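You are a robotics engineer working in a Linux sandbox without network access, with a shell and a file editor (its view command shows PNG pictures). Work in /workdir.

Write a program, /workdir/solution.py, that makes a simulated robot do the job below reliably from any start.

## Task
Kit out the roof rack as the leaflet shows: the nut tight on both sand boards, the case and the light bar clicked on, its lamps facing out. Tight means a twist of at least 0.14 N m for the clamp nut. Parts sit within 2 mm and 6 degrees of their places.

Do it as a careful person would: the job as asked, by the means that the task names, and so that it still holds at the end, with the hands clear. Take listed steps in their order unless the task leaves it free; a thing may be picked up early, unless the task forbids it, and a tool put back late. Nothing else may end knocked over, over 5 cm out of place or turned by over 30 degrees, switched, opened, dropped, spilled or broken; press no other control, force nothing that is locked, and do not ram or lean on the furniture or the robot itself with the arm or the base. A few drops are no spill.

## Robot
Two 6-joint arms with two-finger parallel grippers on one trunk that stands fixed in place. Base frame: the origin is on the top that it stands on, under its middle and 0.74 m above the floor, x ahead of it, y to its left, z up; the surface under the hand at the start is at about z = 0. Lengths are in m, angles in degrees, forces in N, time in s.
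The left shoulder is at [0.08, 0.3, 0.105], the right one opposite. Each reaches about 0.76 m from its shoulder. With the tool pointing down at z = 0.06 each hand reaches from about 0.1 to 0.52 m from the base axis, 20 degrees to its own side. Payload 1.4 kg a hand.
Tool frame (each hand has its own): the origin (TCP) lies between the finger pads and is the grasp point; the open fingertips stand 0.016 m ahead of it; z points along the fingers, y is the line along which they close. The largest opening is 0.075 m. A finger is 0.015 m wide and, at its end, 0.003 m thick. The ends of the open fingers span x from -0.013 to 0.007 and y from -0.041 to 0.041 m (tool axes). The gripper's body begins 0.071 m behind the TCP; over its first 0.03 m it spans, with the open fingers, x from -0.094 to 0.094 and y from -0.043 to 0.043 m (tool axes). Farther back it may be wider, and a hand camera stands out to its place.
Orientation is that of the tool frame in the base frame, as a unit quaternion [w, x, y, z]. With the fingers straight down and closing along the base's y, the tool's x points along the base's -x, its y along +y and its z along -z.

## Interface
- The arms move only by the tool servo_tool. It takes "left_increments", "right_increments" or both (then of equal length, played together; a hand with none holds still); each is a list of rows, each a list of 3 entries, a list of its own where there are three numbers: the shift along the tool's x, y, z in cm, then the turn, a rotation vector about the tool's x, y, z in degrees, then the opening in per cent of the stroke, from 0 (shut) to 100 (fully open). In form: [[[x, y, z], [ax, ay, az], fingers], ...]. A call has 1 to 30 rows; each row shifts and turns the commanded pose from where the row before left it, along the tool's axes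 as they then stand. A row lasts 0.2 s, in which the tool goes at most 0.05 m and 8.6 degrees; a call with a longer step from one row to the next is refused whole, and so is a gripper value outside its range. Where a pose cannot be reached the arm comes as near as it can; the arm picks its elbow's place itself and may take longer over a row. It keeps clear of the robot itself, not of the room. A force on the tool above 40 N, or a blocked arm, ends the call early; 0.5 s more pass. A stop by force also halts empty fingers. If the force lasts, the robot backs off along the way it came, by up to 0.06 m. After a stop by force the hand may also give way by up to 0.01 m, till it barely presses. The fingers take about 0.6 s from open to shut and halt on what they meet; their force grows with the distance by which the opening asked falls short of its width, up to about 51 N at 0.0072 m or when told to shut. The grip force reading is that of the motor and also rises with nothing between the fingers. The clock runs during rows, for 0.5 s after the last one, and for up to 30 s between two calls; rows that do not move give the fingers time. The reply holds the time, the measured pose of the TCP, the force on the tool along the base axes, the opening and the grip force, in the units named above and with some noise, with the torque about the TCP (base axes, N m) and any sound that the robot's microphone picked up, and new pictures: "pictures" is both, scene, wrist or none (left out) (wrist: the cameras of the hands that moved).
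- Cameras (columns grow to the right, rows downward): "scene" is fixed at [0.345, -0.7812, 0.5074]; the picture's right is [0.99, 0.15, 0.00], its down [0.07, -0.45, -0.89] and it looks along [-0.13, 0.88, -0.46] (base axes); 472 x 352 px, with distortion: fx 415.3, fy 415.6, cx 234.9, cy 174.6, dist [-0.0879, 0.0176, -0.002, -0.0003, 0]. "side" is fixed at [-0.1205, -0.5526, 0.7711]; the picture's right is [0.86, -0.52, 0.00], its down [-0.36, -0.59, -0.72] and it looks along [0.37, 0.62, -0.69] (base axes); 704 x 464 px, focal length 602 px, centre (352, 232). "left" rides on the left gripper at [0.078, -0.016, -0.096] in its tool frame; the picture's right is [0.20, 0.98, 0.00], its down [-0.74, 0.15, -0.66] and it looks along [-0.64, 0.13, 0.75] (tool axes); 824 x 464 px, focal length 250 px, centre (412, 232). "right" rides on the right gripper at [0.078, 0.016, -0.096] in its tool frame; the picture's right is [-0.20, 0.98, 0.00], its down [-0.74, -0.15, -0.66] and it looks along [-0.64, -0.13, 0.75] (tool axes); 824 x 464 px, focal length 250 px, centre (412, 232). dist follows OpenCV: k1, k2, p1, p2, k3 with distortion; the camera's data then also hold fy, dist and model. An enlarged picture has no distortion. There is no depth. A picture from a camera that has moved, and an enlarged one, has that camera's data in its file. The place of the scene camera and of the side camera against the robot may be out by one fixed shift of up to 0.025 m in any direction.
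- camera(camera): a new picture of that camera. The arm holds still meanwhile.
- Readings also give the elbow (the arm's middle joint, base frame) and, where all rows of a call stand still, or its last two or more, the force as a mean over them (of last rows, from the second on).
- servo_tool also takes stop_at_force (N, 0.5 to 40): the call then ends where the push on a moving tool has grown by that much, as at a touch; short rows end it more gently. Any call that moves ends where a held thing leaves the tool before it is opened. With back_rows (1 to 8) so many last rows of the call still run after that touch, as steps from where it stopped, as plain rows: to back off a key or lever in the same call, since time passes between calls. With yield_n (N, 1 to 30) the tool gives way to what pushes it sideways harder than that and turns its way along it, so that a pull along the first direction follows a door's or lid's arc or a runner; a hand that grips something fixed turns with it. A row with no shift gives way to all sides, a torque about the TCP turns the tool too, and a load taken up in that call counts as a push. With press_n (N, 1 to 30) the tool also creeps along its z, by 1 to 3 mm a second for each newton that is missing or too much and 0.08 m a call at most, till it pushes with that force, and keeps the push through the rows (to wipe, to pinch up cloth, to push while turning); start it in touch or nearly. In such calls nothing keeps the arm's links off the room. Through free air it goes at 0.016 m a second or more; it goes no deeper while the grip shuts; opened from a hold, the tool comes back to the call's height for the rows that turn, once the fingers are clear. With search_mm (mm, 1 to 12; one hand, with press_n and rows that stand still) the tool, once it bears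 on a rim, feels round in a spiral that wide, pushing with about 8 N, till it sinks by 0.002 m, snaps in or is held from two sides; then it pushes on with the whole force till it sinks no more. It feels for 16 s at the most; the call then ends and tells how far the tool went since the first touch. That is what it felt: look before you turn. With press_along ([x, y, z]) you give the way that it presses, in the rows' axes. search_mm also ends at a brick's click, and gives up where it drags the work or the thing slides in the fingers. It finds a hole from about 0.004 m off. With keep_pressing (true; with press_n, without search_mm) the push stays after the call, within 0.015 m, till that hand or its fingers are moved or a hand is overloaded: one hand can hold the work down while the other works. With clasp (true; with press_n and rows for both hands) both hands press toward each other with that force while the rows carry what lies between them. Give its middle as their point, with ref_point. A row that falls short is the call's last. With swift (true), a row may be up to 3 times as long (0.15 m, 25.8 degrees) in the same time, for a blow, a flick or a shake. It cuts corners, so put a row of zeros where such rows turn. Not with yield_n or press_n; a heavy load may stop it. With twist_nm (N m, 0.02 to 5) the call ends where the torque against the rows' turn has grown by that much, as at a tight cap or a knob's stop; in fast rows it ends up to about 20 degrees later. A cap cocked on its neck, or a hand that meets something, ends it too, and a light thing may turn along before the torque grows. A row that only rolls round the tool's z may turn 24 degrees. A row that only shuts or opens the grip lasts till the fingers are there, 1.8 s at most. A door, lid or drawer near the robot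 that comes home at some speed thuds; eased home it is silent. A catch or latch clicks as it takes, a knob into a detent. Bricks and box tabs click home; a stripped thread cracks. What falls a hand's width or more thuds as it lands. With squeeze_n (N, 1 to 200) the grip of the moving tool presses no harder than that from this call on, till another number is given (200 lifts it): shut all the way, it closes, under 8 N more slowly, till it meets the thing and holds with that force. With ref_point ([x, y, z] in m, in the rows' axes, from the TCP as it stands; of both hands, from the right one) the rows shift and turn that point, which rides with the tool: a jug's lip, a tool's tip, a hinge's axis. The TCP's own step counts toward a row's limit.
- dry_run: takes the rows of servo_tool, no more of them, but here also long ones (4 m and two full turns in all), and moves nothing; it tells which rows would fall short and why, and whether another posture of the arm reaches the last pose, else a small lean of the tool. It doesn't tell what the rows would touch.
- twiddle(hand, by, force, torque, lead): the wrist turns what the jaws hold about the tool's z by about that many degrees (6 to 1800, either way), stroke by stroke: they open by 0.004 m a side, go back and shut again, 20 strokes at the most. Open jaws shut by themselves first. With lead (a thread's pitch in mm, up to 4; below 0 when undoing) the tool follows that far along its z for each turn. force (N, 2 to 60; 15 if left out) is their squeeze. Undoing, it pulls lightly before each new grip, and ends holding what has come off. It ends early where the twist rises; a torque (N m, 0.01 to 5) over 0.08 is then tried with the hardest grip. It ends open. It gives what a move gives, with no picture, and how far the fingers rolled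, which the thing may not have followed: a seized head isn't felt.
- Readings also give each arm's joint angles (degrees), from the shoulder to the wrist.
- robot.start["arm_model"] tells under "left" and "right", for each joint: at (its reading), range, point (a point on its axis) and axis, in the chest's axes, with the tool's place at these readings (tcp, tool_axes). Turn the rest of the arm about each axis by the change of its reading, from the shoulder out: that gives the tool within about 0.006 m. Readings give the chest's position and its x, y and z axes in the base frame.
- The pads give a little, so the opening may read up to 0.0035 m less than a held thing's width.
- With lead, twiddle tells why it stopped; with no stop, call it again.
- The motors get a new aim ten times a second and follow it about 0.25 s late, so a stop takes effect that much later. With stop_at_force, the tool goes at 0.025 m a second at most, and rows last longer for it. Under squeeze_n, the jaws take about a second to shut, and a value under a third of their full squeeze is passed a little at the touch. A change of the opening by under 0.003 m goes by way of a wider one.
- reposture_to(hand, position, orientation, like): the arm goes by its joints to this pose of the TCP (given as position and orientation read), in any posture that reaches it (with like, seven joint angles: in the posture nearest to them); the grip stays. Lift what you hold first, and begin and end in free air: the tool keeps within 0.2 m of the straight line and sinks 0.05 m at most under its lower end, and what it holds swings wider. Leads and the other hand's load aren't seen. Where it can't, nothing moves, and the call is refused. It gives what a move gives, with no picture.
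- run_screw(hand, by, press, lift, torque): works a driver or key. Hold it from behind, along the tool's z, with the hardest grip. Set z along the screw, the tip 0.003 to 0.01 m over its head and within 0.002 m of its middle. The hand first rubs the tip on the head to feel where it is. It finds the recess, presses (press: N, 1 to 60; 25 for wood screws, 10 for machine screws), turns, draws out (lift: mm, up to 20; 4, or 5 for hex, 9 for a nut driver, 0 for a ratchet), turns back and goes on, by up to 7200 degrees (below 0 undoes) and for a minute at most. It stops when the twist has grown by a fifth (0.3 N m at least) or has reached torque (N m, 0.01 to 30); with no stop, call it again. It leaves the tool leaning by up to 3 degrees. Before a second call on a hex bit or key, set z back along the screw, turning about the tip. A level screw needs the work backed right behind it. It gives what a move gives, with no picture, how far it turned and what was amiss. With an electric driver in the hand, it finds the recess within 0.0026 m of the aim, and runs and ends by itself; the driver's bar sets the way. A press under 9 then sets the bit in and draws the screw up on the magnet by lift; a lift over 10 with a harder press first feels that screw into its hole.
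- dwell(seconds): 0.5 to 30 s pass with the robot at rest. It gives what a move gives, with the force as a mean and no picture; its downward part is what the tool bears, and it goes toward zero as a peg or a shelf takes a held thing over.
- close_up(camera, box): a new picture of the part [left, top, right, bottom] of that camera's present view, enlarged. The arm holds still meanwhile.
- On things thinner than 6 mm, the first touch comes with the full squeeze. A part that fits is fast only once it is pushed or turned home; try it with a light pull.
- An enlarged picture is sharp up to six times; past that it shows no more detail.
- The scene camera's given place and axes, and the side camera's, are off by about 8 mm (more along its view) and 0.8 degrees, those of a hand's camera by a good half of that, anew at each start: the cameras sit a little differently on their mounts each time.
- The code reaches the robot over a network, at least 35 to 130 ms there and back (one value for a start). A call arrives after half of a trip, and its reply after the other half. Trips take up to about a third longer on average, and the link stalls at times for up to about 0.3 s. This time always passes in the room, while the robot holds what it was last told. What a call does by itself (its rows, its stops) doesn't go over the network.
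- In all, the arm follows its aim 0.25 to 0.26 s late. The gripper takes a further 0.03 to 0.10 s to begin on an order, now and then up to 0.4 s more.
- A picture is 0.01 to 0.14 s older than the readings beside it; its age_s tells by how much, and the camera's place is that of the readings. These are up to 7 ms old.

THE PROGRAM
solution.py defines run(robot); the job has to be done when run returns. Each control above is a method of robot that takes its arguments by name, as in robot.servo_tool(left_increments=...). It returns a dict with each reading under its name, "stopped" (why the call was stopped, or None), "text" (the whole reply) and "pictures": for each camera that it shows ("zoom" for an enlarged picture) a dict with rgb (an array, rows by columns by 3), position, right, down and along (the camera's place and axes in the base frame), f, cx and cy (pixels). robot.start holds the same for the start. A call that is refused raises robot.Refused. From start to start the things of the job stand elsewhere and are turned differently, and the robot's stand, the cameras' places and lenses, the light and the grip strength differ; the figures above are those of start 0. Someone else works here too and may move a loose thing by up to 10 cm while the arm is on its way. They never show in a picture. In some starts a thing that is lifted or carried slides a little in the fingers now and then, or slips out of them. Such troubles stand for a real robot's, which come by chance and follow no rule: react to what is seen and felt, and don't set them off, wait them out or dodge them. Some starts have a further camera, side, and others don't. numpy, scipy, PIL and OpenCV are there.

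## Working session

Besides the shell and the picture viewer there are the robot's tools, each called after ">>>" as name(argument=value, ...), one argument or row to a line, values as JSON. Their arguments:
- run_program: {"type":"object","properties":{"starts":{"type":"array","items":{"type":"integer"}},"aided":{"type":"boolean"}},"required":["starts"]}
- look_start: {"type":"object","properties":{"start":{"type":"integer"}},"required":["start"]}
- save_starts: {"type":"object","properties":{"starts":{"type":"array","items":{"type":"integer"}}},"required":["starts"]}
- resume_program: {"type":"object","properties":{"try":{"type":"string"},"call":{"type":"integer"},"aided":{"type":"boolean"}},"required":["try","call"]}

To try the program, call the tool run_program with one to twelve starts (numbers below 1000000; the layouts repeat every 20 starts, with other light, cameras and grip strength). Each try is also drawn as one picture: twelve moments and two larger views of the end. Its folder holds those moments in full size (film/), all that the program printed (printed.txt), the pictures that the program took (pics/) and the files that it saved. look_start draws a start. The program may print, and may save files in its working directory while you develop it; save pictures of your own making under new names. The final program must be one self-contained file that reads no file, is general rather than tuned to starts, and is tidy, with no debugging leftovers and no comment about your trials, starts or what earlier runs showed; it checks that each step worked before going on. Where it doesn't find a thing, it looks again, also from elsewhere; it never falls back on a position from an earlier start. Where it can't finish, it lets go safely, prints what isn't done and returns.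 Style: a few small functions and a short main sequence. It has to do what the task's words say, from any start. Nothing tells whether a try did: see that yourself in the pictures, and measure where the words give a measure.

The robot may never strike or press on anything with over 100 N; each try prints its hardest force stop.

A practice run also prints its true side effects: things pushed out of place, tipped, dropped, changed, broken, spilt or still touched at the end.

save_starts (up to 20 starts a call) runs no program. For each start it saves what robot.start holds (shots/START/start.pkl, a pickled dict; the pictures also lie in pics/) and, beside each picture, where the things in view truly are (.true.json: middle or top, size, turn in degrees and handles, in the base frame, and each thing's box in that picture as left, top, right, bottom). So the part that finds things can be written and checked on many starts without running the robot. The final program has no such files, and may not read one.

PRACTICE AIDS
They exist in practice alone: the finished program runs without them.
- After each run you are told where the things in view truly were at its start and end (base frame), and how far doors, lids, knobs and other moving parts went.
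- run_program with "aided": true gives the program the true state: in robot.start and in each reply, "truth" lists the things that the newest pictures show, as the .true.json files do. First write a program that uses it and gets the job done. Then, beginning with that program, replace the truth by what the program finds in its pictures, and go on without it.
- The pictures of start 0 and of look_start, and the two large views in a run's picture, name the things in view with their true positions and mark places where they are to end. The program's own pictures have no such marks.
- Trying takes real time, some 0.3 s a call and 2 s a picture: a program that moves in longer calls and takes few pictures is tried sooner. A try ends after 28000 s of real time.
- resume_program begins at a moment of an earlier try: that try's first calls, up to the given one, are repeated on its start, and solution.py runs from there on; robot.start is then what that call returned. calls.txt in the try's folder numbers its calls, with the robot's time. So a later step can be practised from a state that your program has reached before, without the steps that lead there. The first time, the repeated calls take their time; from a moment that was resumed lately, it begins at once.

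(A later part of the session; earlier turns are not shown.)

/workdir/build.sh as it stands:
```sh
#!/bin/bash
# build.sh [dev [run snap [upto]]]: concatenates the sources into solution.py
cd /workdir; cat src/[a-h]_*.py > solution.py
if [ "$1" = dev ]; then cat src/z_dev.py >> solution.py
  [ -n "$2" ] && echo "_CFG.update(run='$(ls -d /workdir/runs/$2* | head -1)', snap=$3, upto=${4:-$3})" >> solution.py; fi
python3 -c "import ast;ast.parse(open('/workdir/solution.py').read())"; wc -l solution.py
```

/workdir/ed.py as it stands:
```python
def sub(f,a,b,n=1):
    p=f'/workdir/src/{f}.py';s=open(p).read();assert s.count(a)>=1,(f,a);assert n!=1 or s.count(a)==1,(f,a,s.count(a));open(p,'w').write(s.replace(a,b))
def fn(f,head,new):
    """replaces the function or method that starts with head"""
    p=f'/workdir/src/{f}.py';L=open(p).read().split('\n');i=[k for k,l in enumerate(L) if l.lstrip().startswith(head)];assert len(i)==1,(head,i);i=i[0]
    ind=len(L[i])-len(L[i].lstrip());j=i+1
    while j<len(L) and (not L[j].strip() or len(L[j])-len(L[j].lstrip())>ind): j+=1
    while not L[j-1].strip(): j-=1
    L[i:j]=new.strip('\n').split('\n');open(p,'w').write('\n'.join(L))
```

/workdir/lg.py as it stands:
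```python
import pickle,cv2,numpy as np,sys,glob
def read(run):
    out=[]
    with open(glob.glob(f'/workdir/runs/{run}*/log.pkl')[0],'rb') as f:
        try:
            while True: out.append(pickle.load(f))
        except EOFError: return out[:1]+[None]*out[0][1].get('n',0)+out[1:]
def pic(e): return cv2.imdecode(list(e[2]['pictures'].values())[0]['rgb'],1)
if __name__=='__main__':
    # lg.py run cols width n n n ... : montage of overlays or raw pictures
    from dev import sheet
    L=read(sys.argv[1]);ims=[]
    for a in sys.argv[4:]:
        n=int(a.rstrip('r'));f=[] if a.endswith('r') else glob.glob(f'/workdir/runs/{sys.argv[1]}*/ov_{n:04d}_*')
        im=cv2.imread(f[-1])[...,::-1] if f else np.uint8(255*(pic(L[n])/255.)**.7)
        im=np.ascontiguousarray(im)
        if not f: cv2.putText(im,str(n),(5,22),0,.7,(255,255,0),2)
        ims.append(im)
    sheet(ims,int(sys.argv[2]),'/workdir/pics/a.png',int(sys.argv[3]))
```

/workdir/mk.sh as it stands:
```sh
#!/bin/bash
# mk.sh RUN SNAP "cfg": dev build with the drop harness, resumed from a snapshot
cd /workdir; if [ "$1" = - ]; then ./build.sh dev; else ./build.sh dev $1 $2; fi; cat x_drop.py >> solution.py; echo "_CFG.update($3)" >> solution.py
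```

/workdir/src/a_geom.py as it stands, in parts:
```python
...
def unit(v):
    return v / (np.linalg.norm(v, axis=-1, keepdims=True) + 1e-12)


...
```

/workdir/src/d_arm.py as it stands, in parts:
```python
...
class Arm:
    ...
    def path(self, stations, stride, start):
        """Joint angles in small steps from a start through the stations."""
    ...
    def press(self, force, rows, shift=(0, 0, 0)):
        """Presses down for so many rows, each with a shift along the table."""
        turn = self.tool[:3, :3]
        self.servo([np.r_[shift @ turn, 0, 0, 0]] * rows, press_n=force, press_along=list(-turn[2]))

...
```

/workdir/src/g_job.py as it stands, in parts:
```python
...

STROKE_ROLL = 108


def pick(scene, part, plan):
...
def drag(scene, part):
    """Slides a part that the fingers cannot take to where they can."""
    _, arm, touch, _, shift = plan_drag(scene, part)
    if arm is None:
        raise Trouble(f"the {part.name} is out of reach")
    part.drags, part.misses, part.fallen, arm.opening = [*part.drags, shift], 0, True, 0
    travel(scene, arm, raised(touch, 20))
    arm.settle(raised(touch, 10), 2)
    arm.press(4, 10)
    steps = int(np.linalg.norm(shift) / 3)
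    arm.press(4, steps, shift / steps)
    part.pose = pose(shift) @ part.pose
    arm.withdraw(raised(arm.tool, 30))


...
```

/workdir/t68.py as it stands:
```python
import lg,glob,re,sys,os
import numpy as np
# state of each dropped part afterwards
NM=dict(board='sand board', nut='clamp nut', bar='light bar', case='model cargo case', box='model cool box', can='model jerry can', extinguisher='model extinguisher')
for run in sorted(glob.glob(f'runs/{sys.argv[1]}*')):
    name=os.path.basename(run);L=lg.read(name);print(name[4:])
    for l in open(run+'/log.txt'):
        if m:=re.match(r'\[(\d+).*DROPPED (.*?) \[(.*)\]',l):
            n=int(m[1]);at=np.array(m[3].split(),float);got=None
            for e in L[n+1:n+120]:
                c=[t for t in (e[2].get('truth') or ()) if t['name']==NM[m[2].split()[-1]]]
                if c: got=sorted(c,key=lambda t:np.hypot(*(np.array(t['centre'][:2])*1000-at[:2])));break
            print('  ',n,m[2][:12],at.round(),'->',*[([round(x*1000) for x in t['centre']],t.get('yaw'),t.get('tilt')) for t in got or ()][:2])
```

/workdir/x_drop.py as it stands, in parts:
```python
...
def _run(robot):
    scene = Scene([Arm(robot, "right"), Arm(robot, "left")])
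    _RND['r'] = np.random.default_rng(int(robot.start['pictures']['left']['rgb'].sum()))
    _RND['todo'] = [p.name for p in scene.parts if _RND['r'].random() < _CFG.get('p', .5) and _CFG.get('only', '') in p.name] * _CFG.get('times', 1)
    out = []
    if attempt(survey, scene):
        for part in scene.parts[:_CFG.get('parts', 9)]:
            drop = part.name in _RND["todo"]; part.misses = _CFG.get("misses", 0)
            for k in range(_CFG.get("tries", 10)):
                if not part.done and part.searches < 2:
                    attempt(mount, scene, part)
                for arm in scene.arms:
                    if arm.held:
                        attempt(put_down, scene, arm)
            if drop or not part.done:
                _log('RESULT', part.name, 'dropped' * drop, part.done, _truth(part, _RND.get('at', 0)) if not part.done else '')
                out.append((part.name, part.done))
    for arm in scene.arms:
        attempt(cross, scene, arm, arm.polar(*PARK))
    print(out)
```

```bash
cd /workdir; python3 - <<'EOF'
from ed import *
sub('g_job','''    steps = int(np.linalg.norm(shift) / 3)
    arm.press(4, steps, shift / steps)
''','''    arm.press(4, int((np.linalg.norm(shift) + LAG) / 3), 3 * unit(shift))
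''')
sub('g_job','STROKE_ROLL = 108\n','STROKE_ROLL = 108\nLAG = 15  # A hand that rubs trails its command by about this much.\n')
EOF
cat >> x_drop.py <<'EOF'


_sits = sits
tighten = lambda scene, arm, nut: None
sits = lambda scene, arm, part, place: bool(part.thread) or _sits(scene, arm, part, place)
EOF
sed -i "s/^    out = \[\]$/    out = []; _RND['todo'] += _CFG.get('more', [])/" x_drop.py; grep -n "out = \[\]" x_drop.py
./mk.sh - 0 "p=1,parts=4,times=1,tries=8,more=['light bar']"; mkdir -p old/src_035; cp src/*.py old/src_035/
```

```text
41:    out = []; _RND['todo'] += _CFG.get('more', [])
1692 solution.py
```

>>> run_program(
  starts=[63,64,65,67,70,73,74,76,78,79,80,88],
  aided=true,
)

```text
start 63: the program ran to its end; ended at 2537 s after 1369 calls; force stops 0; side effects: none; picture: runs/035_start63/film.png
truly, at the start (base frame, m): sand board middle [0.258, 0.304, 0.017], turned 10.0 degrees; sand board middle [0.268, 0.247, 0.017], turned 10.0 degrees; model jerry can middle [0.252, -0.266, 0.024], turned -126.0 degrees; model jerry can middle [0.142, -0.138, 0.024], turned -113.0 degrees; model extinguisher middle [0.469, -0.271, 0.022], turned 74.0 degrees; model cool box middle [0.146, -0.241, 0.016], turned -107.0 degrees; clamp nut middle [0.207, 0.103, 0.006], turned -26.0 degrees; model cargo case middle [0.369, -0.217, 0.015], turned -170.0 degrees; light bar middle [0.436, 0.184, 0.011], turned -153.0 degrees; spur gear middle [0.351, 0.422, 0.02], turned -90.0 degrees; board rest middle [0.263, 0.276, 0.007], turned 10.0 degrees; output gear middle [0.275, 0.422, 0.027], turned -90.0 degrees; gear block middle [0.313, 0.46, 0.006], turned -90.0 degrees; input gear middle [0.351, 0.498, 0.032], turned -90.0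 degrees; idler gear middle [0.275, 0.498, 0.027], turned -90.0 degrees; thumb nut middle [0.423, 0.53, 0.006], turned -90.0 degrees
truly, at the end (base frame, m): sand board middle [0.284, 0.263, 0.017], turned 8.0 degrees; sand board middle [0.289, 0.034, 0.037], turned -90.0 degrees; model jerry can middle [0.252, -0.266, 0.024], turned -126.0 degrees; model jerry can middle [0.142, -0.138, 0.024], turned -113.0 degrees; model extinguisher middle [0.469, -0.271, 0.022], turned 74.0 degrees; model cool box middle [0.146, -0.241, 0.016], turned -107.0 degrees; clamp nut middle [0.261, 0.061, 0.04], turned -80.0 degrees; model cargo case middle [0.369, -0.217, 0.015], turned -170.0 degrees; light bar middle [0.33, 0.127, 0.04], turned -90.0 degrees; idler gear middle [0.275, 0.499, 0.027], turned -90.0 degrees; input gear middle [0.351, 0.499, 0.032], turned -90.0 degrees; output gear middle [0.275, 0.423, 0.027], turned -90.0 degrees; gear block middle [0.313, 0.461, 0.006], turned -90.0 degrees; spur gear middle [0.363, 0.428, 0.02], turned -82.0 degrees; thumb nut middle [0.423, 0.53, 0.006], turned -90.0 degrees; top plate middle [0.405, 0.66, 0.005], turned -87.0 degrees
drop first sand board
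the fingers missed the first sand board
the first sand board was not found
the fingers missed the second sand board
drop second sand board
the second sand board does not sit in its place
the second sand board does not sit in its place
the second sand board does not sit in its place
the second sand board does not sit in its place
the second sand board does not sit in its place
the second sand board does not sit in its place
drop clamp nut
the clamp nut is no longer there
the fingers missed the clamp nut
drop light bar
drop light bar
[('first sand board', False), ('second sand board', False), ('clamp nut', False), ('light bar', True)]

start 64: the program ran to its end; ended at 769 s after 431 calls; force stops 0; side effects: none; picture: runs/035_start64/film.png
truly, at the start (base frame, m): sand board middle [0.292, 0.288, 0.017], turned -19.0 degrees; sand board middle [0.273, 0.234, 0.017], turned -19.0 degrees; model jerry can middle [0.283, -0.189, 0.024], turned 136.0 degrees; model jerry can middle [0.239, -0.319, 0.024], turned -129.0 degrees; model extinguisher middle [0.468, -0.135, 0.022], turned 80.0 degrees; model cool box middle [0.148, -0.273, 0.016], turned -68.0 degrees; clamp nut middle [0.132, 0.167, 0.006], turned -43.0 degrees; model cargo case middle [0.407, -0.242, 0.015], turned 76.0 degrees; light bar middle [0.448, 0.176, 0.011], turned -161.0 degrees; board rest middle [0.282, 0.261, 0.007], turned -19.0 degrees; spur gear middle [0.351, 0.422, 0.02], turned -90.0 degrees; output gear middle [0.275, 0.422, 0.027], turned -90.0 degrees; gear block middle [0.313, 0.46, 0.006], turned -90.0 degrees; input gear middle [0.351, 0.498, 0.032], turned -90.0 degrees; idler gear middle [0.275, 0.498, 0.027], turned -90.0 degrees; thumb nut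 middle [0.423, 0.53, 0.006], turned -90.0 degrees
truly, at the end (base frame, m): sand board middle [0.288, 0.035, 0.043], turned -91.0 degrees; sand board middle [0.288, 0.035, 0.037], turned -90.0 degrees; model jerry can middle [0.283, -0.189, 0.024], turned 136.0 degrees; model jerry can middle [0.239, -0.319, 0.024], turned -129.0 degrees; model extinguisher middle [0.468, -0.135, 0.022], turned 80.0 degrees; model cool box middle [0.148, -0.273, 0.016], turned -68.0 degrees; clamp nut middle [0.288, 0.035, 0.052], turned -35.0 degrees; model cargo case middle [0.407, -0.242, 0.015], turned 76.0 degrees; light bar middle [0.331, 0.185, 0.008], turned 98.0 degrees; idler gear middle [0.275, 0.498, 0.027], turned -90.0 degrees; input gear middle [0.351, 0.498, 0.032], turned -90.0 degrees; output gear middle [0.275, 0.422, 0.027], turned -90.0 degrees; gear block middle [0.313, 0.46, 0.006], turned -90.0 degrees; spur gear middle [0.351, 0.422, 0.02], turned -90.0 degrees; thumb nut middle [0.423, 0.53, 0.006], turned -90.0 degrees; top plate middle [0.405, 0.66, 0.005], turned -87.0 degrees
drop first sand board
drop second sand board
drop clamp nut
drop light bar
drop light bar
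[('first sand board', True), ('second sand board', True), ('clamp nut', True), ('light bar', False)]

start 65: the program ran to its end; ended at 1815 s after 927 calls; force stops 0; side effects: none; picture: runs/035_start65/film.png
truly, at the start (base frame, m): sand board middle [0.172, -0.045, 0.017], turned -24.0 degrees; sand board middle [0.149, -0.098, 0.017], turned -24.0 degrees; model jerry can middle [0.216, -0.54, 0.024], turned -79.0 degrees; model jerry can middle [0.436, -0.468, 0.024], turned 13.0 degrees; model extinguisher middle [0.483, -0.269, 0.022], turned -101.0 degrees; model cool box middle [0.127, -0.455, 0.016], turned 50.0 degrees; clamp nut middle [0.381, -0.078, 0.006], turned -12.0 degrees; model cargo case middle [0.314, -0.499, 0.015], turned 6.0 degrees; light bar middle [0.427, 0.023, 0.011], turned -137.0 degrees; top plate middle [0.405, 0.36, 0.005], turned -87.0 degrees; thumb nut middle [0.423, 0.23, 0.006], turned -90.0 degrees; input gear middle [0.351, 0.198, 0.032], turned -90.0 degrees; idler gear middle [0.275, 0.198, 0.027], turned -90.0 degrees; gear block middle [0.313, 0.16, 0.006], turned -90.0 degrees; gearbox leaflet middle [0.594, 0.36, 0.133], turned -90.0 degrees; spur gear middle [0.351, 0.122, 0.02], turned -90.0 degrees
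truly, at the end (base frame, m): sand board middle [0.288, -0.266, 0.043], turned 90.0 degrees; sand board middle [0.288, -0.265, 0.037], turned -89.0 degrees; model jerry can middle [0.216, -0.54, 0.024], turned -79.0 degrees; model jerry can middle [0.436, -0.468, 0.024], turned 13.0 degrees; model extinguisher middle [0.483, -0.269, 0.022], turned -101.0 degrees; model cool box middle [0.127, -0.455, 0.016], turned 50.0 degrees; clamp nut middle [0.401, 0.033, 0.01], turned -103.0 degrees; model cargo case middle [0.314, -0.499, 0.015], turned 6.0 degrees; light bar middle [0.346, 0.014, 0.008], turned 80.0 degrees; bearing board middle [0.31, 0.56, 0.008], turned -90.0 degrees; top plate middle [0.405, 0.36, 0.005], turned -87.0 degrees; idler gear middle [0.275, 0.198, 0.027], turned -90.0 degrees; thumb nut middle [0.423, 0.23, 0.006], turned -90.0 degrees; gearbox leaflet middle [0.594, 0.36, 0.133], turned -90.0 degrees; gear block middle [0.313, 0.16, 0.006], turned -90.0 degrees; output gear middle [0.275, 0.122, 0.027], turned -90.0 degrees
drop first sand board
drop second sand board
the right arm would meet the robot
drop clamp nut
the clamp nut was not found
drop light bar
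drop light bar
the fingers missed the light bar
the fingers missed the light bar
[('first sand board', True), ('second sand board', True), ('clamp nut', False), ('light bar', False)]

start 67: the program ran to its end; ended at 982 s after 476 calls; force stops 0; side effects: none; picture: runs/035_start67/film.png
truly, at the start (base frame, m): sand board middle [0.202, 0.172, 0.017], turned -12.0 degrees; sand board middle [0.19, 0.115, 0.017], turned -12.0 degrees; model jerry can middle [0.141, -0.077, 0.024], turned 109.0 degrees; model jerry can middle [0.395, -0.291, 0.024], turned 94.0 degrees; model extinguisher middle [0.149, -0.18, 0.022], turned -163.0 degrees; model cool box middle [0.317, -0.318, 0.016], turned -2.0 degrees; clamp nut middle [0.159, 0.043, 0.006], turned -121.0 degrees; model cargo case middle [0.354, -0.415, 0.015], turned 89.0 degrees; light bar middle [0.478, 0.266, 0.011], turned 145.0 degrees; spur gear middle [0.351, 0.322, 0.02], turned -90.0 degrees; input gear middle [0.351, 0.398, 0.032], turned -90.0 degrees; gear block middle [0.313, 0.36, 0.006], turned -90.0 degrees; output gear middle [0.275, 0.322, 0.027], turned -90.0 degrees; thumb nut middle [0.423, 0.43, 0.006], turned -90.0 degrees; idler gear middle [0.275, 0.398, 0.027], turned -90.0 degrees; board rest middle [0.196, 0.143, 0.007], turned -12.0 degrees
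truly, at the end (base frame, m): sand board middle [0.288, -0.065, 0.043], turned 90.0 degrees; sand board middle [0.288, -0.066, 0.037], turned 90.0 degrees; model jerry can middle [0.141, -0.077, 0.024], turned 109.0 degrees; model jerry can middle [0.395, -0.291, 0.024], turned 94.0 degrees; model extinguisher middle [0.149, -0.18, 0.022], turned -163.0 degrees; model cool box middle [0.317, -0.318, 0.016], turned -2.0 degrees; clamp nut middle [0.288, -0.065, 0.052], turned 2.0 degrees; model cargo case middle [0.354, -0.415, 0.015], turned 89.0 degrees; light bar middle [0.33, 0.027, 0.04], turned -90.0 degrees; idler gear middle [0.275, 0.398, 0.027], turned -90.0 degrees; input gear middle [0.351, 0.398, 0.032], turned -90.0 degrees; top plate middle [0.405, 0.56, 0.005], turned -87.0 degrees; gear block middle [0.313, 0.36, 0.006], turned -90.0 degrees; output gear middle [0.275, 0.322, 0.027], turned -90.0 degrees; thumb nut middle [0.423, 0.43, 0.006], turned -90.0 degrees; spur gear middle [0.351, 0.322, 0.02], turned -90.0 degrees
drop first sand board
the first sand board slipped out of the fingers
drop second sand board
the fingers missed the second sand board
drop clamp nut
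drop light bar
drop light bar
[('first sand board', True), ('second sand board', True), ('clamp nut', True), ('light bar', True)]

start 70: the program ran to its end; ended at 702 s after 389 calls; force stops 0; side effects: none; picture: runs/035_start70/film.png
truly, at the start (base frame, m): sand board middle [0.226, 0.316, 0.017], turned -10.0 degrees; sand board middle [0.216, 0.259, 0.017], turned -10.0 degrees; model jerry can middle [0.357, -0.359, 0.024], turned -17.0 degrees; model jerry can middle [0.483, 0.044, 0.024], turned 116.0 degrees; model extinguisher middle [0.194, -0.139, 0.022], turned 175.0 degrees; model cool box middle [0.191, -0.039, 0.016], turned 163.0 degrees; clamp nut middle [0.349, 0.285, 0.006], turned 167.0 degrees; model cargo case middle [0.377, -0.198, 0.015], turned 118.0 degrees; light bar middle [0.43, 0.251, 0.011], turned -130.0 degrees; spur gear middle [0.351, 0.422, 0.02], turned -90.0 degrees; output gear middle [0.275, 0.422, 0.027], turned -90.0 degrees; board rest middle [0.221, 0.287, 0.007], turned -10.0 degrees; gear block middle [0.313, 0.46, 0.006], turned -90.0 degrees; input gear middle [0.351, 0.498, 0.032], turned -90.0 degrees; idler gear middle [0.275, 0.498, 0.027], turned -90.0 degrees; thumb nut middle [0.423, 0.53, 0.006], turned -90.0 degrees
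truly, at the end (base frame, m): sand board middle [0.288, 0.035, 0.043], turned -90.0 degrees; sand board middle [0.288, 0.035, 0.037], turned -90.0 degrees; model jerry can middle [0.357, -0.359, 0.024], turned -17.0 degrees; model jerry can middle [0.483, 0.044, 0.024], turned 116.0 degrees; model extinguisher middle [0.194, -0.139, 0.022], turned 175.0 degrees; model cool box middle [0.191, -0.039, 0.016], turned 163.0 degrees; clamp nut middle [0.288, 0.035, 0.052], turned -124.0 degrees; model cargo case middle [0.377, -0.198, 0.015], turned 118.0 degrees; light bar middle [0.383, 0.307, 0.008], turned 100.0 degrees; idler gear middle [0.275, 0.498, 0.027], turned -90.0 degrees; output gear middle [0.275, 0.422, 0.027], turned -90.0 degrees; gear block middle [0.313, 0.46, 0.006], turned -90.0 degrees; spur gear middle [0.351, 0.422, 0.02], turned -90.0 degrees; thumb nut middle [0.423, 0.53, 0.006], turned -90.0 degrees; orange t-shirt middle [0.2, -0.753, 0.026]; board rest middle [0.221, 0.287, 0.007], turned -11.0 degrees
drop first sand board
drop second sand board
drop clamp nut
drop light bar
[('first sand board', True), ('second sand board', True), ('clamp nut', True), ('light bar', False)]

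start 73: the program ran to its end; ended at 1146 s after 604 calls; force stops 0; side effects: none; picture: runs/035_start73/film.png
truly, at the start (base frame, m): sand board middle [0.288, 0.18, 0.017], turned 16.0 degrees; sand board middle [0.304, 0.124, 0.017], turned 16.0 degrees; model jerry can middle [0.162, -0.158, 0.024], turned 168.0 degrees; model jerry can middle [0.393, -0.449, 0.024], turned -69.0 degrees; model extinguisher middle [0.182, -0.211, 0.022], turned 130.0 degrees; model cool box middle [0.214, -0.311, 0.016], turned -108.0 degrees; clamp nut middle [0.451, -0.115, 0.006], turned -148.0 degrees; model cargo case middle [0.409, -0.305, 0.015], turned -84.0 degrees; light bar middle [0.464, 0.082, 0.011], turned 169.0 degrees; spur gear middle [0.351, 0.322, 0.02], turned -90.0 degrees; input gear middle [0.351, 0.398, 0.032], turned -90.0 degrees; gear block middle [0.313, 0.36, 0.006], turned -90.0 degrees; output gear middle [0.275, 0.322, 0.027], turned -90.0 degrees; thumb nut middle [0.423, 0.43, 0.006], turned -90.0 degrees; idler gear middle [0.275, 0.398, 0.027], turned -90.0 degrees; board rest middle [0.296, 0.152, 0.007], turned 16.0 degrees
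truly, at the end (base frame, m): sand board middle [0.289, -0.065, 0.043], turned -90.0 degrees; sand board middle [0.288, -0.065, 0.037], turned -90.0 degrees; model jerry can middle [0.162, -0.158, 0.024], turned 168.0 degrees; model jerry can middle [0.393, -0.449, 0.024], turned -69.0 degrees; model extinguisher middle [0.182, -0.211, 0.022], turned 130.0 degrees; model cool box middle [0.214, -0.311, 0.016], turned -108.0 degrees; clamp nut middle [0.288, -0.065, 0.058], turned 143.0 degrees; model cargo case middle [0.409, -0.305, 0.015], turned -84.0 degrees; light bar middle [0.401, 0.132, 0.008], turned -27.0 degrees; idler gear middle [0.275, 0.398, 0.027], turned -90.0 degrees; input gear middle [0.351, 0.398, 0.032], turned -90.0 degrees; gear block middle [0.313, 0.36, 0.006], turned -90.0 degrees; top plate middle [0.405, 0.56, 0.005], turned -87.0 degrees; output gear middle [0.275, 0.322, 0.027], turned -90.0 degrees; thumb nut middle [0.423, 0.43, 0.006], turned -90.0 degrees; spur gear middle [0.351, 0.322, 0.02], turned -90.0 degrees
drop first sand board
the rack is not seen
the second sand board slipped out of the fingers
drop clamp nut
drop light bar
[('first sand board', True), ('second sand board', True), ('clamp nut', True), ('light bar', False)]

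start 74: the program ran to its end; ended at 2145 s after 1061 calls; force stops 0; side effects: none; picture: runs/035_start74/film.png
truly, at the start (base frame, m): sand board middle [0.255, 0.317, 0.017], turned -27.0 degrees; sand board middle [0.229, 0.266, 0.017], turned -27.0 degrees; model jerry can middle [0.342, -0.217, 0.024], turned 130.0 degrees; model jerry can middle [0.253, -0.322, 0.024], turned 153.0 degrees; model extinguisher middle [0.417, 0.026, 0.022], turned 6.0 degrees; model cool box middle [0.133, -0.075, 0.016], turned -160.0 degrees; clamp nut middle [0.171, 0.164, 0.006], turned -20.0 degrees; model cargo case middle [0.136, -0.164, 0.015], turned -153.0 degrees; light bar middle [0.51, 0.211, 0.011], turned -94.0 degrees; spur gear middle [0.301, 0.422, 0.02], turned -90.0 degrees; board rest middle [0.242, 0.291, 0.007], turned -27.0 degrees; output gear middle [0.225, 0.422, 0.027], turned -90.0 degrees; gear block middle [0.263, 0.46, 0.006], turned -90.0 degrees; input gear middle [0.301, 0.498, 0.032], turned -90.0 degrees; thumb nut middle [0.373, 0.53, 0.006], turned -90.0 degrees; idler gear middle [0.225, 0.498, 0.027], turned -90.0 degrees
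truly, at the end (base frame, m): sand board middle [0.238, 0.035, 0.043], turned -90.0 degrees; sand board middle [0.238, 0.035, 0.037], turned -90.0 degrees; model jerry can middle [0.342, -0.217, 0.024], turned 130.0 degrees; model jerry can middle [0.253, -0.322, 0.024], turned 153.0 degrees; model extinguisher middle [0.417, 0.026, 0.022], turned 6.0 degrees; model cool box middle [0.133, -0.075, 0.016], turned -160.0 degrees; clamp nut middle [0.0, 0.195, 0.01], turned 126.0 degrees; model cargo case middle [0.136, -0.164, 0.015], turned -153.0 degrees; light bar middle [0.439, 0.258, 0.008], turned 91.0 degrees; idler gear middle [0.225, 0.498, 0.027], turned -90.0 degrees; input gear middle [0.301, 0.498, 0.032], turned -90.0 degrees; gear block middle [0.263, 0.46, 0.006], turned -90.0 degrees; output gear middle [0.225, 0.422, 0.027], turned -90.0 degrees; spur gear middle [0.301, 0.422, 0.02], turned -90.0 degrees; thumb nut middle [0.373, 0.53, 0.006], turned -90.0 degrees; top plate middle [0.355, 0.66, 0.005], turned -87.0 degrees
drop first sand board
drop second sand board
drop clamp nut
the left arm has no free way
the left arm has no free way
the clamp nut was not found
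drop light bar
[('first sand board', True), ('second sand board', True), ('clamp nut', False), ('light bar', False)]

start 76: the program ran to its end; ended at 952 s after 452 calls; force stops 0; side effects: none; picture: runs/035_start76/film.png
truly, at the start (base frame, m): sand board middle [0.206, 0.156, 0.017], turned -6.0 degrees; sand board middle [0.2, 0.098, 0.017], turned -6.0 degrees; model jerry can middle [0.435, -0.325, 0.024], turned -5.0 degrees; model jerry can middle [0.328, -0.483, 0.024], turned 30.0 degrees; model extinguisher middle [0.303, -0.35, 0.022], turned 32.0 degrees; model cool box middle [0.168, -0.327, 0.016], turned 11.0 degrees; clamp nut middle [0.424, 0.053, 0.006], turned 53.0 degrees; model cargo case middle [0.168, -0.225, 0.015], turned -100.0 degrees; light bar middle [0.374, 0.1, 0.011], turned -93.0 degrees; spur gear middle [0.351, 0.272, 0.02], turned -90.0 degrees; input gear middle [0.351, 0.348, 0.032], turned -90.0 degrees; gear block middle [0.313, 0.31, 0.006], turned -90.0 degrees; thumb nut middle [0.423, 0.38, 0.006], turned -90.0 degrees; output gear middle [0.275, 0.272, 0.027], turned -90.0 degrees; idler gear middle [0.275, 0.348, 0.027], turned -90.0 degrees; top plate middle [0.405, 0.51, 0.005], turned -87.0 degrees
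truly, at the end (base frame, m): sand board middle [0.288, -0.114, 0.043], turned -90.0 degrees; sand board middle [0.288, -0.116, 0.037], turned 90.0 degrees; model jerry can middle [0.435, -0.325, 0.024], turned -5.0 degrees; model jerry can middle [0.328, -0.483, 0.024], turned 30.0 degrees; model extinguisher middle [0.303, -0.35, 0.022], turned 32.0 degrees; model cool box middle [0.168, -0.327, 0.016], turned 11.0 degrees; clamp nut middle [0.288, -0.115, 0.058], turned 19.0 degrees; model cargo case middle [0.168, -0.225, 0.015], turned -100.0 degrees; light bar middle [0.365, 0.042, 0.008], turned 93.0 degrees; idler gear middle [0.275, 0.348, 0.027], turned -90.0 degrees; top plate middle [0.405, 0.51, 0.005], turned -87.0 degrees; input gear middle [0.351, 0.348, 0.032], turned -90.0 degrees; bearing board middle [0.31, 0.71, 0.008], turned -90.0 degrees; gear block middle [0.313, 0.31, 0.006], turned -90.0 degrees; output gear middle [0.275, 0.272, 0.027], turned -90.0 degrees; thumb nut middle [0.423, 0.38, 0.006], turned -90.0 degrees
drop first sand board
drop second sand board
drop clamp nut
drop light bar
[('first sand board', True), ('second sand board', True), ('clamp nut', True), ('light bar', False)]

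start 78: the program ran to its end; ended at 1108 s after 575 calls; force stops 1, the hardest at 40 N; side effects: none; picture: runs/035_start78/film.png
truly, at the start (base frame, m): sand board middle [0.24, 0.377, 0.017], turned -12.0 degrees; sand board middle [0.228, 0.32, 0.017], turned -12.0 degrees; model jerry can middle [0.132, 0.206, 0.024], turned -40.0 degrees; model jerry can middle [0.425, -0.045, 0.024], turned -81.0 degrees; model extinguisher middle [0.099, -0.179, 0.022], turned 115.0 degrees; model cool box middle [0.095, -0.017, 0.016], turned -50.0 degrees; clamp nut middle [0.358, 0.35, 0.006], turned -113.0 degrees; model cargo case middle [0.41, -0.149, 0.015], turned -45.0 degrees; light bar middle [0.513, 0.376, 0.011], turned 37.0 degrees; board rest middle [0.234, 0.348, 0.007], turned -12.0 degrees; spur gear middle [0.301, 0.472, 0.02], turned -90.0 degrees; output gear middle [0.225, 0.472, 0.027], turned -90.0 degrees; gear block middle [0.263, 0.51, 0.006], turned -90.0 degrees; roof rack leaflet middle [0.568, 0.07, 0.133], turned -89.0 degrees; input gear middle [0.301, 0.548, 0.032], turned -90.0 degrees; thumb nut middle [0.373, 0.58, 0.006], turned -90.0 degrees
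truly, at the end (base frame, m): sand board middle [0.238, 0.085, 0.037], turned -90.0 degrees; sand board middle [0.238, 0.086, 0.043], turned -91.0 degrees; model jerry can middle [0.132, 0.206, 0.024], turned -40.0 degrees; model jerry can middle [0.425, -0.045, 0.024], turned -81.0 degrees; model extinguisher middle [0.099, -0.179, 0.022], turned 115.0 degrees; model cool box middle [0.095, -0.017, 0.016], turned -50.0 degrees; clamp nut middle [0.338, 0.244, 0.01], turned -92.0 degrees; model cargo case middle [0.41, -0.149, 0.015], turned -45.0 degrees; light bar middle [0.288, 0.39, 0.014], turned -3.0 degrees; output gear middle [0.232, 0.498, 0.027], turned -89.0 degrees; idler gear middle [0.231, 0.574, 0.027], turned -89.0 degrees; gear block middle [0.269, 0.536, 0.006], turned -89.0 degrees; spur gear middle [0.308, 0.499, 0.02], turned -91.0 degrees; input gear middle [0.307, 0.575, 0.032], turned -89.0 degrees; board rest middle [0.234, 0.348, 0.007], turned -12.0 degrees; thumb nut middle [0.373, 0.58, 0.006], turned -90.0 degrees
drop first sand board
drop second sand board
drop clamp nut
the left arm was stopped: stopped in row 5 (left hand): the force on the tool passed its limit at 40 N (the readings are from after the stop); the commanded pose is now the measured one
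drop light bar
[('first sand board', True), ('second sand board', True), ('clamp nut', False), ('light bar', False)]

start 79: the program ran to its end; ended at 1765 s after 888 calls; force stops 0; side effects: none; picture: runs/035_start79/film.png
truly, at the start (base frame, m): sand board middle [0.395, 0.101, 0.017], turned -10.0 degrees; sand board middle [0.385, 0.044, 0.017], turned -10.0 degrees; model jerry can middle [0.23, -0.468, 0.024], turned 161.0 degrees; model jerry can middle [0.199, -0.088, 0.024], turned 44.0 degrees; model extinguisher middle [0.433, -0.2, 0.022], turned -32.0 degrees; model cool box middle [0.112, -0.48, 0.016], turned 169.0 degrees; clamp nut middle [0.486, -0.243, 0.006], turned 148.0 degrees; model cargo case middle [0.374, -0.394, 0.015], turned 175.0 degrees; light bar middle [0.496, -0.009, 0.011], turned 179.0 degrees; input gear middle [0.351, 0.298, 0.032], turned -90.0 degrees; thumb nut middle [0.423, 0.33, 0.006], turned -90.0 degrees; spur gear middle [0.351, 0.222, 0.02], turned -90.0 degrees; gear block middle [0.313, 0.26, 0.006], turned -90.0 degrees; idler gear middle [0.275, 0.298, 0.027], turned -90.0 degrees; top plate middle [0.405, 0.46, 0.005], turned -87.0 degrees; roof rack leaflet middle [0.624, -0.195, 0.133], turned -92.0 degrees
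truly, at the end (base frame, m): sand board middle [0.288, -0.165, 0.037], turned -90.0 degrees; sand board middle [0.288, -0.165, 0.043], turned 90.0 degrees; model jerry can middle [0.23, -0.468, 0.024], turned 161.0 degrees; model jerry can middle [0.199, -0.088, 0.024], turned 44.0 degrees; model extinguisher middle [0.433, -0.2, 0.022], turned -32.0 degrees; model cool box middle [0.112, -0.48, 0.016], turned 169.0 degrees; clamp nut middle [0.501, -0.244, 0.01], turned 97.0 degrees; model cargo case middle [0.374, -0.394, 0.015], turned 175.0 degrees; light bar middle [0.442, 0.127, 0.008], turned 104.0 degrees; top plate middle [0.405, 0.46, 0.005], turned -87.0 degrees; idler gear middle [0.264, 0.311, 0.027], turned -80.0 degrees; input gear middle [0.34, 0.324, 0.032], turned -81.0 degrees; gear block middle [0.308, 0.28, 0.006], turned -80.0 degrees; thumb nut middle [0.423, 0.33, 0.006], turned -90.0 degrees; spur gear middle [0.352, 0.249, 0.02], turned -80.0 degrees; gearbox leaflet middle [0.594, 0.46, 0.133], turned -90.0 degrees
drop first sand board
drop second sand board
drop clamp nut
the clamp nut was not found
drop light bar
[('first sand board', True), ('second sand board', True), ('clamp nut', False), ('light bar', False)]

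start 80: the program ran to its end; ended at 1294 s after 611 calls; force stops 0; side effects: none; picture: runs/035_start80/film.png
truly, at the start (base frame, m): sand board middle [0.297, 0.311, 0.017], turned -18.0 degrees; sand board middle [0.279, 0.256, 0.017], turned -18.0 degrees; model jerry can middle [0.447, -0.009, 0.024], turned 104.0 degrees; model jerry can middle [0.393, -0.25, 0.024], turned -67.0 degrees; model extinguisher middle [0.501, -0.27, 0.022], turned -62.0 degrees; model cool box middle [0.327, -0.2, 0.016], turned -1.0 degrees; clamp nut middle [0.122, 0.054, 0.006], turned 157.0 degrees; model cargo case middle [0.245, -0.274, 0.015], turned -170.0 degrees; light bar middle [0.457, 0.157, 0.011], turned -169.0 degrees; board rest middle [0.288, 0.283, 0.007], turned -18.0 degrees; spur gear middle [0.351, 0.422, 0.02], turned -90.0 degrees; output gear middle [0.275, 0.422, 0.027], turned -90.0 degrees; gear block middle [0.313, 0.46, 0.006], turned -90.0 degrees; input gear middle [0.351, 0.498, 0.032], turned -90.0 degrees; idler gear middle [0.275, 0.498, 0.027], turned -90.0 degrees; thumb nut middle [0.423, 0.53, 0.006], turned -90.0 degrees
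truly, at the end (base frame, m): sand board middle [0.288, 0.036, 0.043], turned -90.0 degrees; sand board middle [0.289, 0.035, 0.037], turned -90.0 degrees; model jerry can middle [0.447, -0.009, 0.024], turned 104.0 degrees; model jerry can middle [0.394, -0.248, 0.024], turned -64.0 degrees; model extinguisher middle [0.501, -0.27, 0.022], turned -62.0 degrees; model cool box middle [0.327, -0.2, 0.016], turned -1.0 degrees; clamp nut middle [0.027, 0.067, 0.006], turned 159.0 degrees; model cargo case middle [0.245, -0.274, 0.015], turned -170.0 degrees; light bar middle [0.33, 0.127, 0.04], turned -90.0 degrees; idler gear middle [0.275, 0.498, 0.027], turned -90.0 degrees; input gear middle [0.351, 0.498, 0.032], turned -90.0 degrees; output gear middle [0.275, 0.422, 0.027], turned -90.0 degrees; gear block middle [0.313, 0.46, 0.006], turned -90.0 degrees; spur gear middle [0.351, 0.422, 0.02], turned -90.0 degrees; thumb nut middle [0.423, 0.53, 0.006], turned -90.0 degrees; top plate middle [0.405, 0.66, 0.005], turned -87.0 degrees
drop first sand board
drop second sand board
drop clamp nut
the left arm would meet the robot
the left arm has no free way
the clamp nut is out of reach
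the clamp nut is out of reach
the clamp nut is out of reach
the clamp nut is out of reach
the clamp nut is out of reach
drop light bar
drop light bar
[('first sand board', True), ('second sand board', True), ('clamp nut', False), ('light bar', True)]

start 88: the program ran to its end; ended at 923 s after 477 calls; force stops 0; side effects: none; picture: runs/035_start88/film.png
truly, at the start (base frame, m): sand board middle [0.39, 0.214, 0.017], turned 3.0 degrees; sand board middle [0.394, 0.156, 0.017], turned 3.0 degrees; model jerry can middle [0.402, -0.414, 0.024], turned 78.0 degrees; model jerry can middle [0.145, -0.27, 0.024], turned -85.0 degrees; model extinguisher middle [0.24, -0.293, 0.022], turned -22.0 degrees; model cool box middle [0.372, -0.325, 0.016], turned -179.0 degrees; clamp nut middle [0.13, -0.044, 0.006], turned 12.0 degrees; model cargo case middle [0.13, -0.198, 0.015], turned -4.0 degrees; light bar middle [0.453, -0.018, 0.011], turned -7.0 degrees; spur gear middle [0.351, 0.322, 0.02], turned -90.0 degrees; input gear middle [0.351, 0.398, 0.032], turned -90.0 degrees; gear block middle [0.313, 0.36, 0.006], turned -90.0 degrees; board rest middle [0.392, 0.185, 0.007], turned 3.0 degrees; output gear middle [0.275, 0.322, 0.027], turned -90.0 degrees; thumb nut middle [0.423, 0.43, 0.006], turned -90.0 degrees; idler gear middle [0.275, 0.398, 0.027], turned -90.0 degrees
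truly, at the end (base frame, m): sand board middle [0.288, -0.065, 0.043], turned -90.0 degrees; sand board middle [0.288, -0.065, 0.037], turned -90.0 degrees; model jerry can middle [0.402, -0.414, 0.024], turned 78.0 degrees; model jerry can middle [0.145, -0.27, 0.024], turned -85.0 degrees; model extinguisher middle [0.24, -0.293, 0.022], turned -22.0 degrees; model cool box middle [0.372, -0.325, 0.016], turned -179.0 degrees; clamp nut middle [0.288, -0.065, 0.058], turned 102.0 degrees; model cargo case middle [0.13, -0.198, 0.015], turned -4.0 degrees; light bar middle [0.316, 0.014, 0.037], turned 89.0 degrees; idler gear middle [0.269, 0.412, 0.027], turned -96.0 degrees; input gear middle [0.345, 0.404, 0.032], turned -96.0 degrees; top plate middle [0.38, 0.518, 0.005], turned -85.0 degrees; gear block middle [0.303, 0.37, 0.006], turned -96.0 degrees; output gear middle [0.262, 0.336, 0.027], turned -96.0 degrees; spur gear middle [0.337, 0.328, 0.02], turned -96.0 degrees; thumb nut middle [0.423, 0.43, 0.006], turned -90.0 degrees
drop first sand board
the first sand board is not seen in the fingers
drop second sand board
drop clamp nut
drop light bar
[('first sand board', True), ('second sand board', True), ('clamp nut', True), ('light bar', False)]
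```

```bash
cd /workdir
python3 t68.py 035 | grep -v "sand" | cut -c1-120
```

```text
start63
   922 clamp nut [280.  49. 152.] -> ([261, 61, 40], -80.0, 41)
   1303 light bar [396. 176. 139.] -> ([426, 184, 11], -163.0, 0)
   1322 light bar [422. 196. 118.] -> ([423, 183, 11], -164.0, 0)
start64
   256 clamp nut [151. 146. 146.] -> ([122, 194, 6], 85.0, 180)
   329 light bar [443. 186. 124.] -> ([447, 176, 11], -162.0, 0)
   350 light bar [330. 133.  96.] -> ([335, 181, 8], 110.0, 90)
start65
   256 clamp nut [ 291. -261.  111.] -> ([401, 23, 10], 74.0, 90)
   803 light bar [ 344. -146.  147.] -> ([366, -107, 11], -110.0, 0)
   827 light bar [ 329. -168.  122.] -> ([342, -101, 8], 83.0, 90)
start67
   332 clamp nut [207.  12. 141.] -> ([177, 3, 6], 95.0, 180)
   403 light bar [395. 243. 142.] -> ([402, 246, 11], 64.0, 0)
   424 light bar [377. 207.  81.] -> ([376, 208, 11], -29.0, 0)
start70
   237 clamp nut [346. 212. 157.] -> ([377, 213, 6], 25.0, 180)
   297 light bar [351. 148. 137.] -> ([371, 287, 8], 104.0, 90)
start73
   315 clamp nut [358. -82. 152.] -> ([396, -100, 35], -158.0, 0)
   401 light bar [455.  91. 145.] -> ([475, 77, 8], -28.0, 90)
start74
   297 clamp nut [204. 129. 151.] -> ([12, 205, 6], -160.0, 180)
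   863 light bar [420. 234. 149.] -> ([492, 204, 8], 81.0, 90)
start76
   287 clamp nut [424.  52. 150.] -> ([410, 64, 6], 52.0, 0)
   358 light bar [349.   1. 147.] -> ([362, 94, 8], 93.0, 90)
start78
   241 clamp nut [340. 203. 154.] -> ([338, 244, 10], -92.0, 90)
   478 light bar [328. 177. 174.] -> ([288, 390, 14], -3.0, 3)
start79
   243 clamp nut [ 476. -234.  149.] -> ([501, -244, 10], 97.0, 90)
   772 light bar [406. -12. 136.] -> ([414, -10, 8], 67.0, 90)
start80
   326 clamp nut [253.  59. 156.] -> ([27, 67, 6], 159.0, 180)
   512 light bar [438. 162. 145.] -> ([452, 160, 11], -170.0, 0)
   539 light bar [435. 164. 142.] -> ([453, 159, 11], -175.0, 0)
start88
   300 clamp nut [135. -50. 139.] -> ([129, -45, 6], 13.0, 0)
   370 light bar [326.  24. 126.] -> ([335, 6, 37], 102.0, 90)
```

```bash
cd /workdir; cat > t78.py <<'EOF'
import lg,glob,sys,os
import numpy as np
# when did foreign things move
for run in sorted(glob.glob(f'runs/{sys.argv[1]}*')):
    name=os.path.basename(run);L=lg.read(name);last={};out=[]
    for n,e in enumerate(L):
        for t in (e[2].get('truth') or ()) if e else ():
            if any(k in t['name'] for k in ('gear','plate','thumb','bearing','leaflet','shirt','rest')):
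                c=np.array(t['centre'])*1000
                if t['name'] in last and np.abs(c-last[t['name']][1]).max()>2.5: out.append((last[t['name']][0],n,t['name'],(c-last[t['name']][1]).round().tolist()))
                last[t['name']]=n,c
    if out: print(name,*out,sep='\n   ')
EOF
python3 t78.py 035; python3 t78.py 030; python3 t78.py 028
```

```text
035_start63
   (126, 127, 'board rest', [0.0, -5.0, 0.0])
   (127, 128, 'board rest', [-1.0, 5.0, 0.0])
   (595, 596, 'board rest', [1.0, -3.0, 0.0])
   (1056, 1057, 'spur gear', [-3.0, -2.0, 0.0])
   (1057, 1058, 'spur gear', [5.0, -6.0, 0.0])
   (1275, 1276, 'spur gear', [9.0, 10.0, 0.0])
   (1276, 1277, 'spur gear', [2.0, 3.0, 0.0])
035_start64
   (364, 365, 'board rest', [-5.0, 18.0, 0.0])
035_start67
   (260, 261, 'board rest', [-4.0, 15.0, 0.0])
035_start74
   (907, 908, 'board rest', [17.0, -12.0, 0.0])
   (908, 909, 'board rest', [6.0, -1.0, 0.0])
   (1016, 1017, 'roof rack leaflet', [3.0, -1.0, 0.0])
035_start76
   (232, 233, 'board rest', [2.0, 5.0, 0.0])
035_start78
   (457, 458, 'spur gear', [6.0, 22.0, 0.0])
   (457, 458, 'gear block', [6.0, 23.0, 0.0])
   (457, 458, 'input gear', [6.0, 23.0, 0.0])
   (457, 458, 'output gear', [6.0, 23.0, 0.0])
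   (457, 458, 'idler gear', [6.0, 23.0, 0.0])
035_start79
   (785, 786, 'board rest', [1.0, 7.0, 0.0])
   (786, 787, 'board rest', [-1.0, 5.0, 0.0])
   (799, 800, 'board rest', [6.0, 15.0, 0.0])
   (819, 820, 'board rest', [-1.0, 5.0, 0.0])
   (820, 821, 'board rest', [-3.0, 9.0, 0.0])
   (832, 833, 'board rest', [3.0, 25.0, 0.0])
   (851, 852, 'board rest', [-2.0, 9.0, 0.0])
   (851, 852, 'gear block', [-1.0, 3.0, 0.0])
   (851, 852, 'input gear', [-2.0, 4.0, 0.0])
   (838, 858, 'spur gear', [0.0, 5.0, 0.0])
   (864, 865, 'board rest', [5.0, 8.0, 0.0])
   (864, 865, 'spur gear', [1.0, 5.0, 0.0])
   (864, 865, 'gear block', [0.0, 4.0, 0.0])
   (864, 865, 'input gear', [-2.0, 5.0, 0.0])
   (883, 884, 'board rest', [-4.0, 19.0, 0.0])
   (883, 884, 'output gear', [1.0, 9.0, 0.0])
   (883, 884, 'gear block', [-3.0, 12.0, 0.0])
   (883, 884, 'input gear', [-7.0, 15.0, 0.0])
   (883, 884, 'idler gear', [-6.0, 8.0, 0.0])
035_start88
   (249, 250, 'board rest', [-5.0, 1.0, 0.0])
   (417, 418, 'spur gear', [0.0, 4.0, 0.0])
   (417, 418, 'output gear', [0.0, 3.0, 0.0])
   (417, 418, 'gear block', [0.0, 4.0, 0.0])
   (417, 418, 'input gear', [-1.0, 4.0, 0.0])
   (417, 418, 'idler gear', [-1.0, 3.0, 0.0])
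   (418, 419, 'spur gear', [-4.0, 17.0, 0.0])
   (418, 419, 'output gear', [-4.0, 18.0, 0.0])
   (418, 419, 'gear block', [-4.0, 18.0, 0.0])
   (418, 419, 'input gear', [-3.0, 18.0, 0.0])
   (418, 419, 'idler gear', [-3.0, 18.0, 0.0])
   (433, 434, 'top plate', [-13.0, -22.0, 0.0])
   (446, 447, 'top plate', [-10.0, -17.0, 0.0])
   (446, 447, 'input gear', [-2.0, -15.0, 0.0])
   (446, 447, 'idler gear', [-2.0, -7.0, 0.0])
   (446, 447, 'gear block', [-6.0, -11.0, 0.0])
   (446, 447, 'spur gear', [-9.0, -14.0, 0.0])
   (446, 447, 'output gear', [-9.0, -7.0, 0.0])
030_start63
   (572, 573, 'board rest', [3.0, 0.0, 0.0])
   (573, 574, 'board rest', [-3.0, -1.0, 0.0])
   (592, 593, 'board rest', [2.0, -13.0, 0.0])
   (593, 594, 'board rest', [-3.0, 11.0, 0.0])
030_start66
   (217, 218, 'board rest', [-2.0, -9.0, 0.0])
030_start71
   (230, 231, 'board rest', [-1.0, 3.0, 0.0])
   (384, 385, 'board rest', [5.0, -8.0, 0.0])
   (385, 386, 'board rest', [-2.0, 4.0, 0.0])
030_start72
   (118, 119, 'board rest', [-2.0, -4.0, 0.0])
030_start74
   (219, 220, 'board rest', [-4.0, -3.0, 0.0])
030_start77
   (221, 222, 'board rest', [-4.0, 17.0, 0.0])
```

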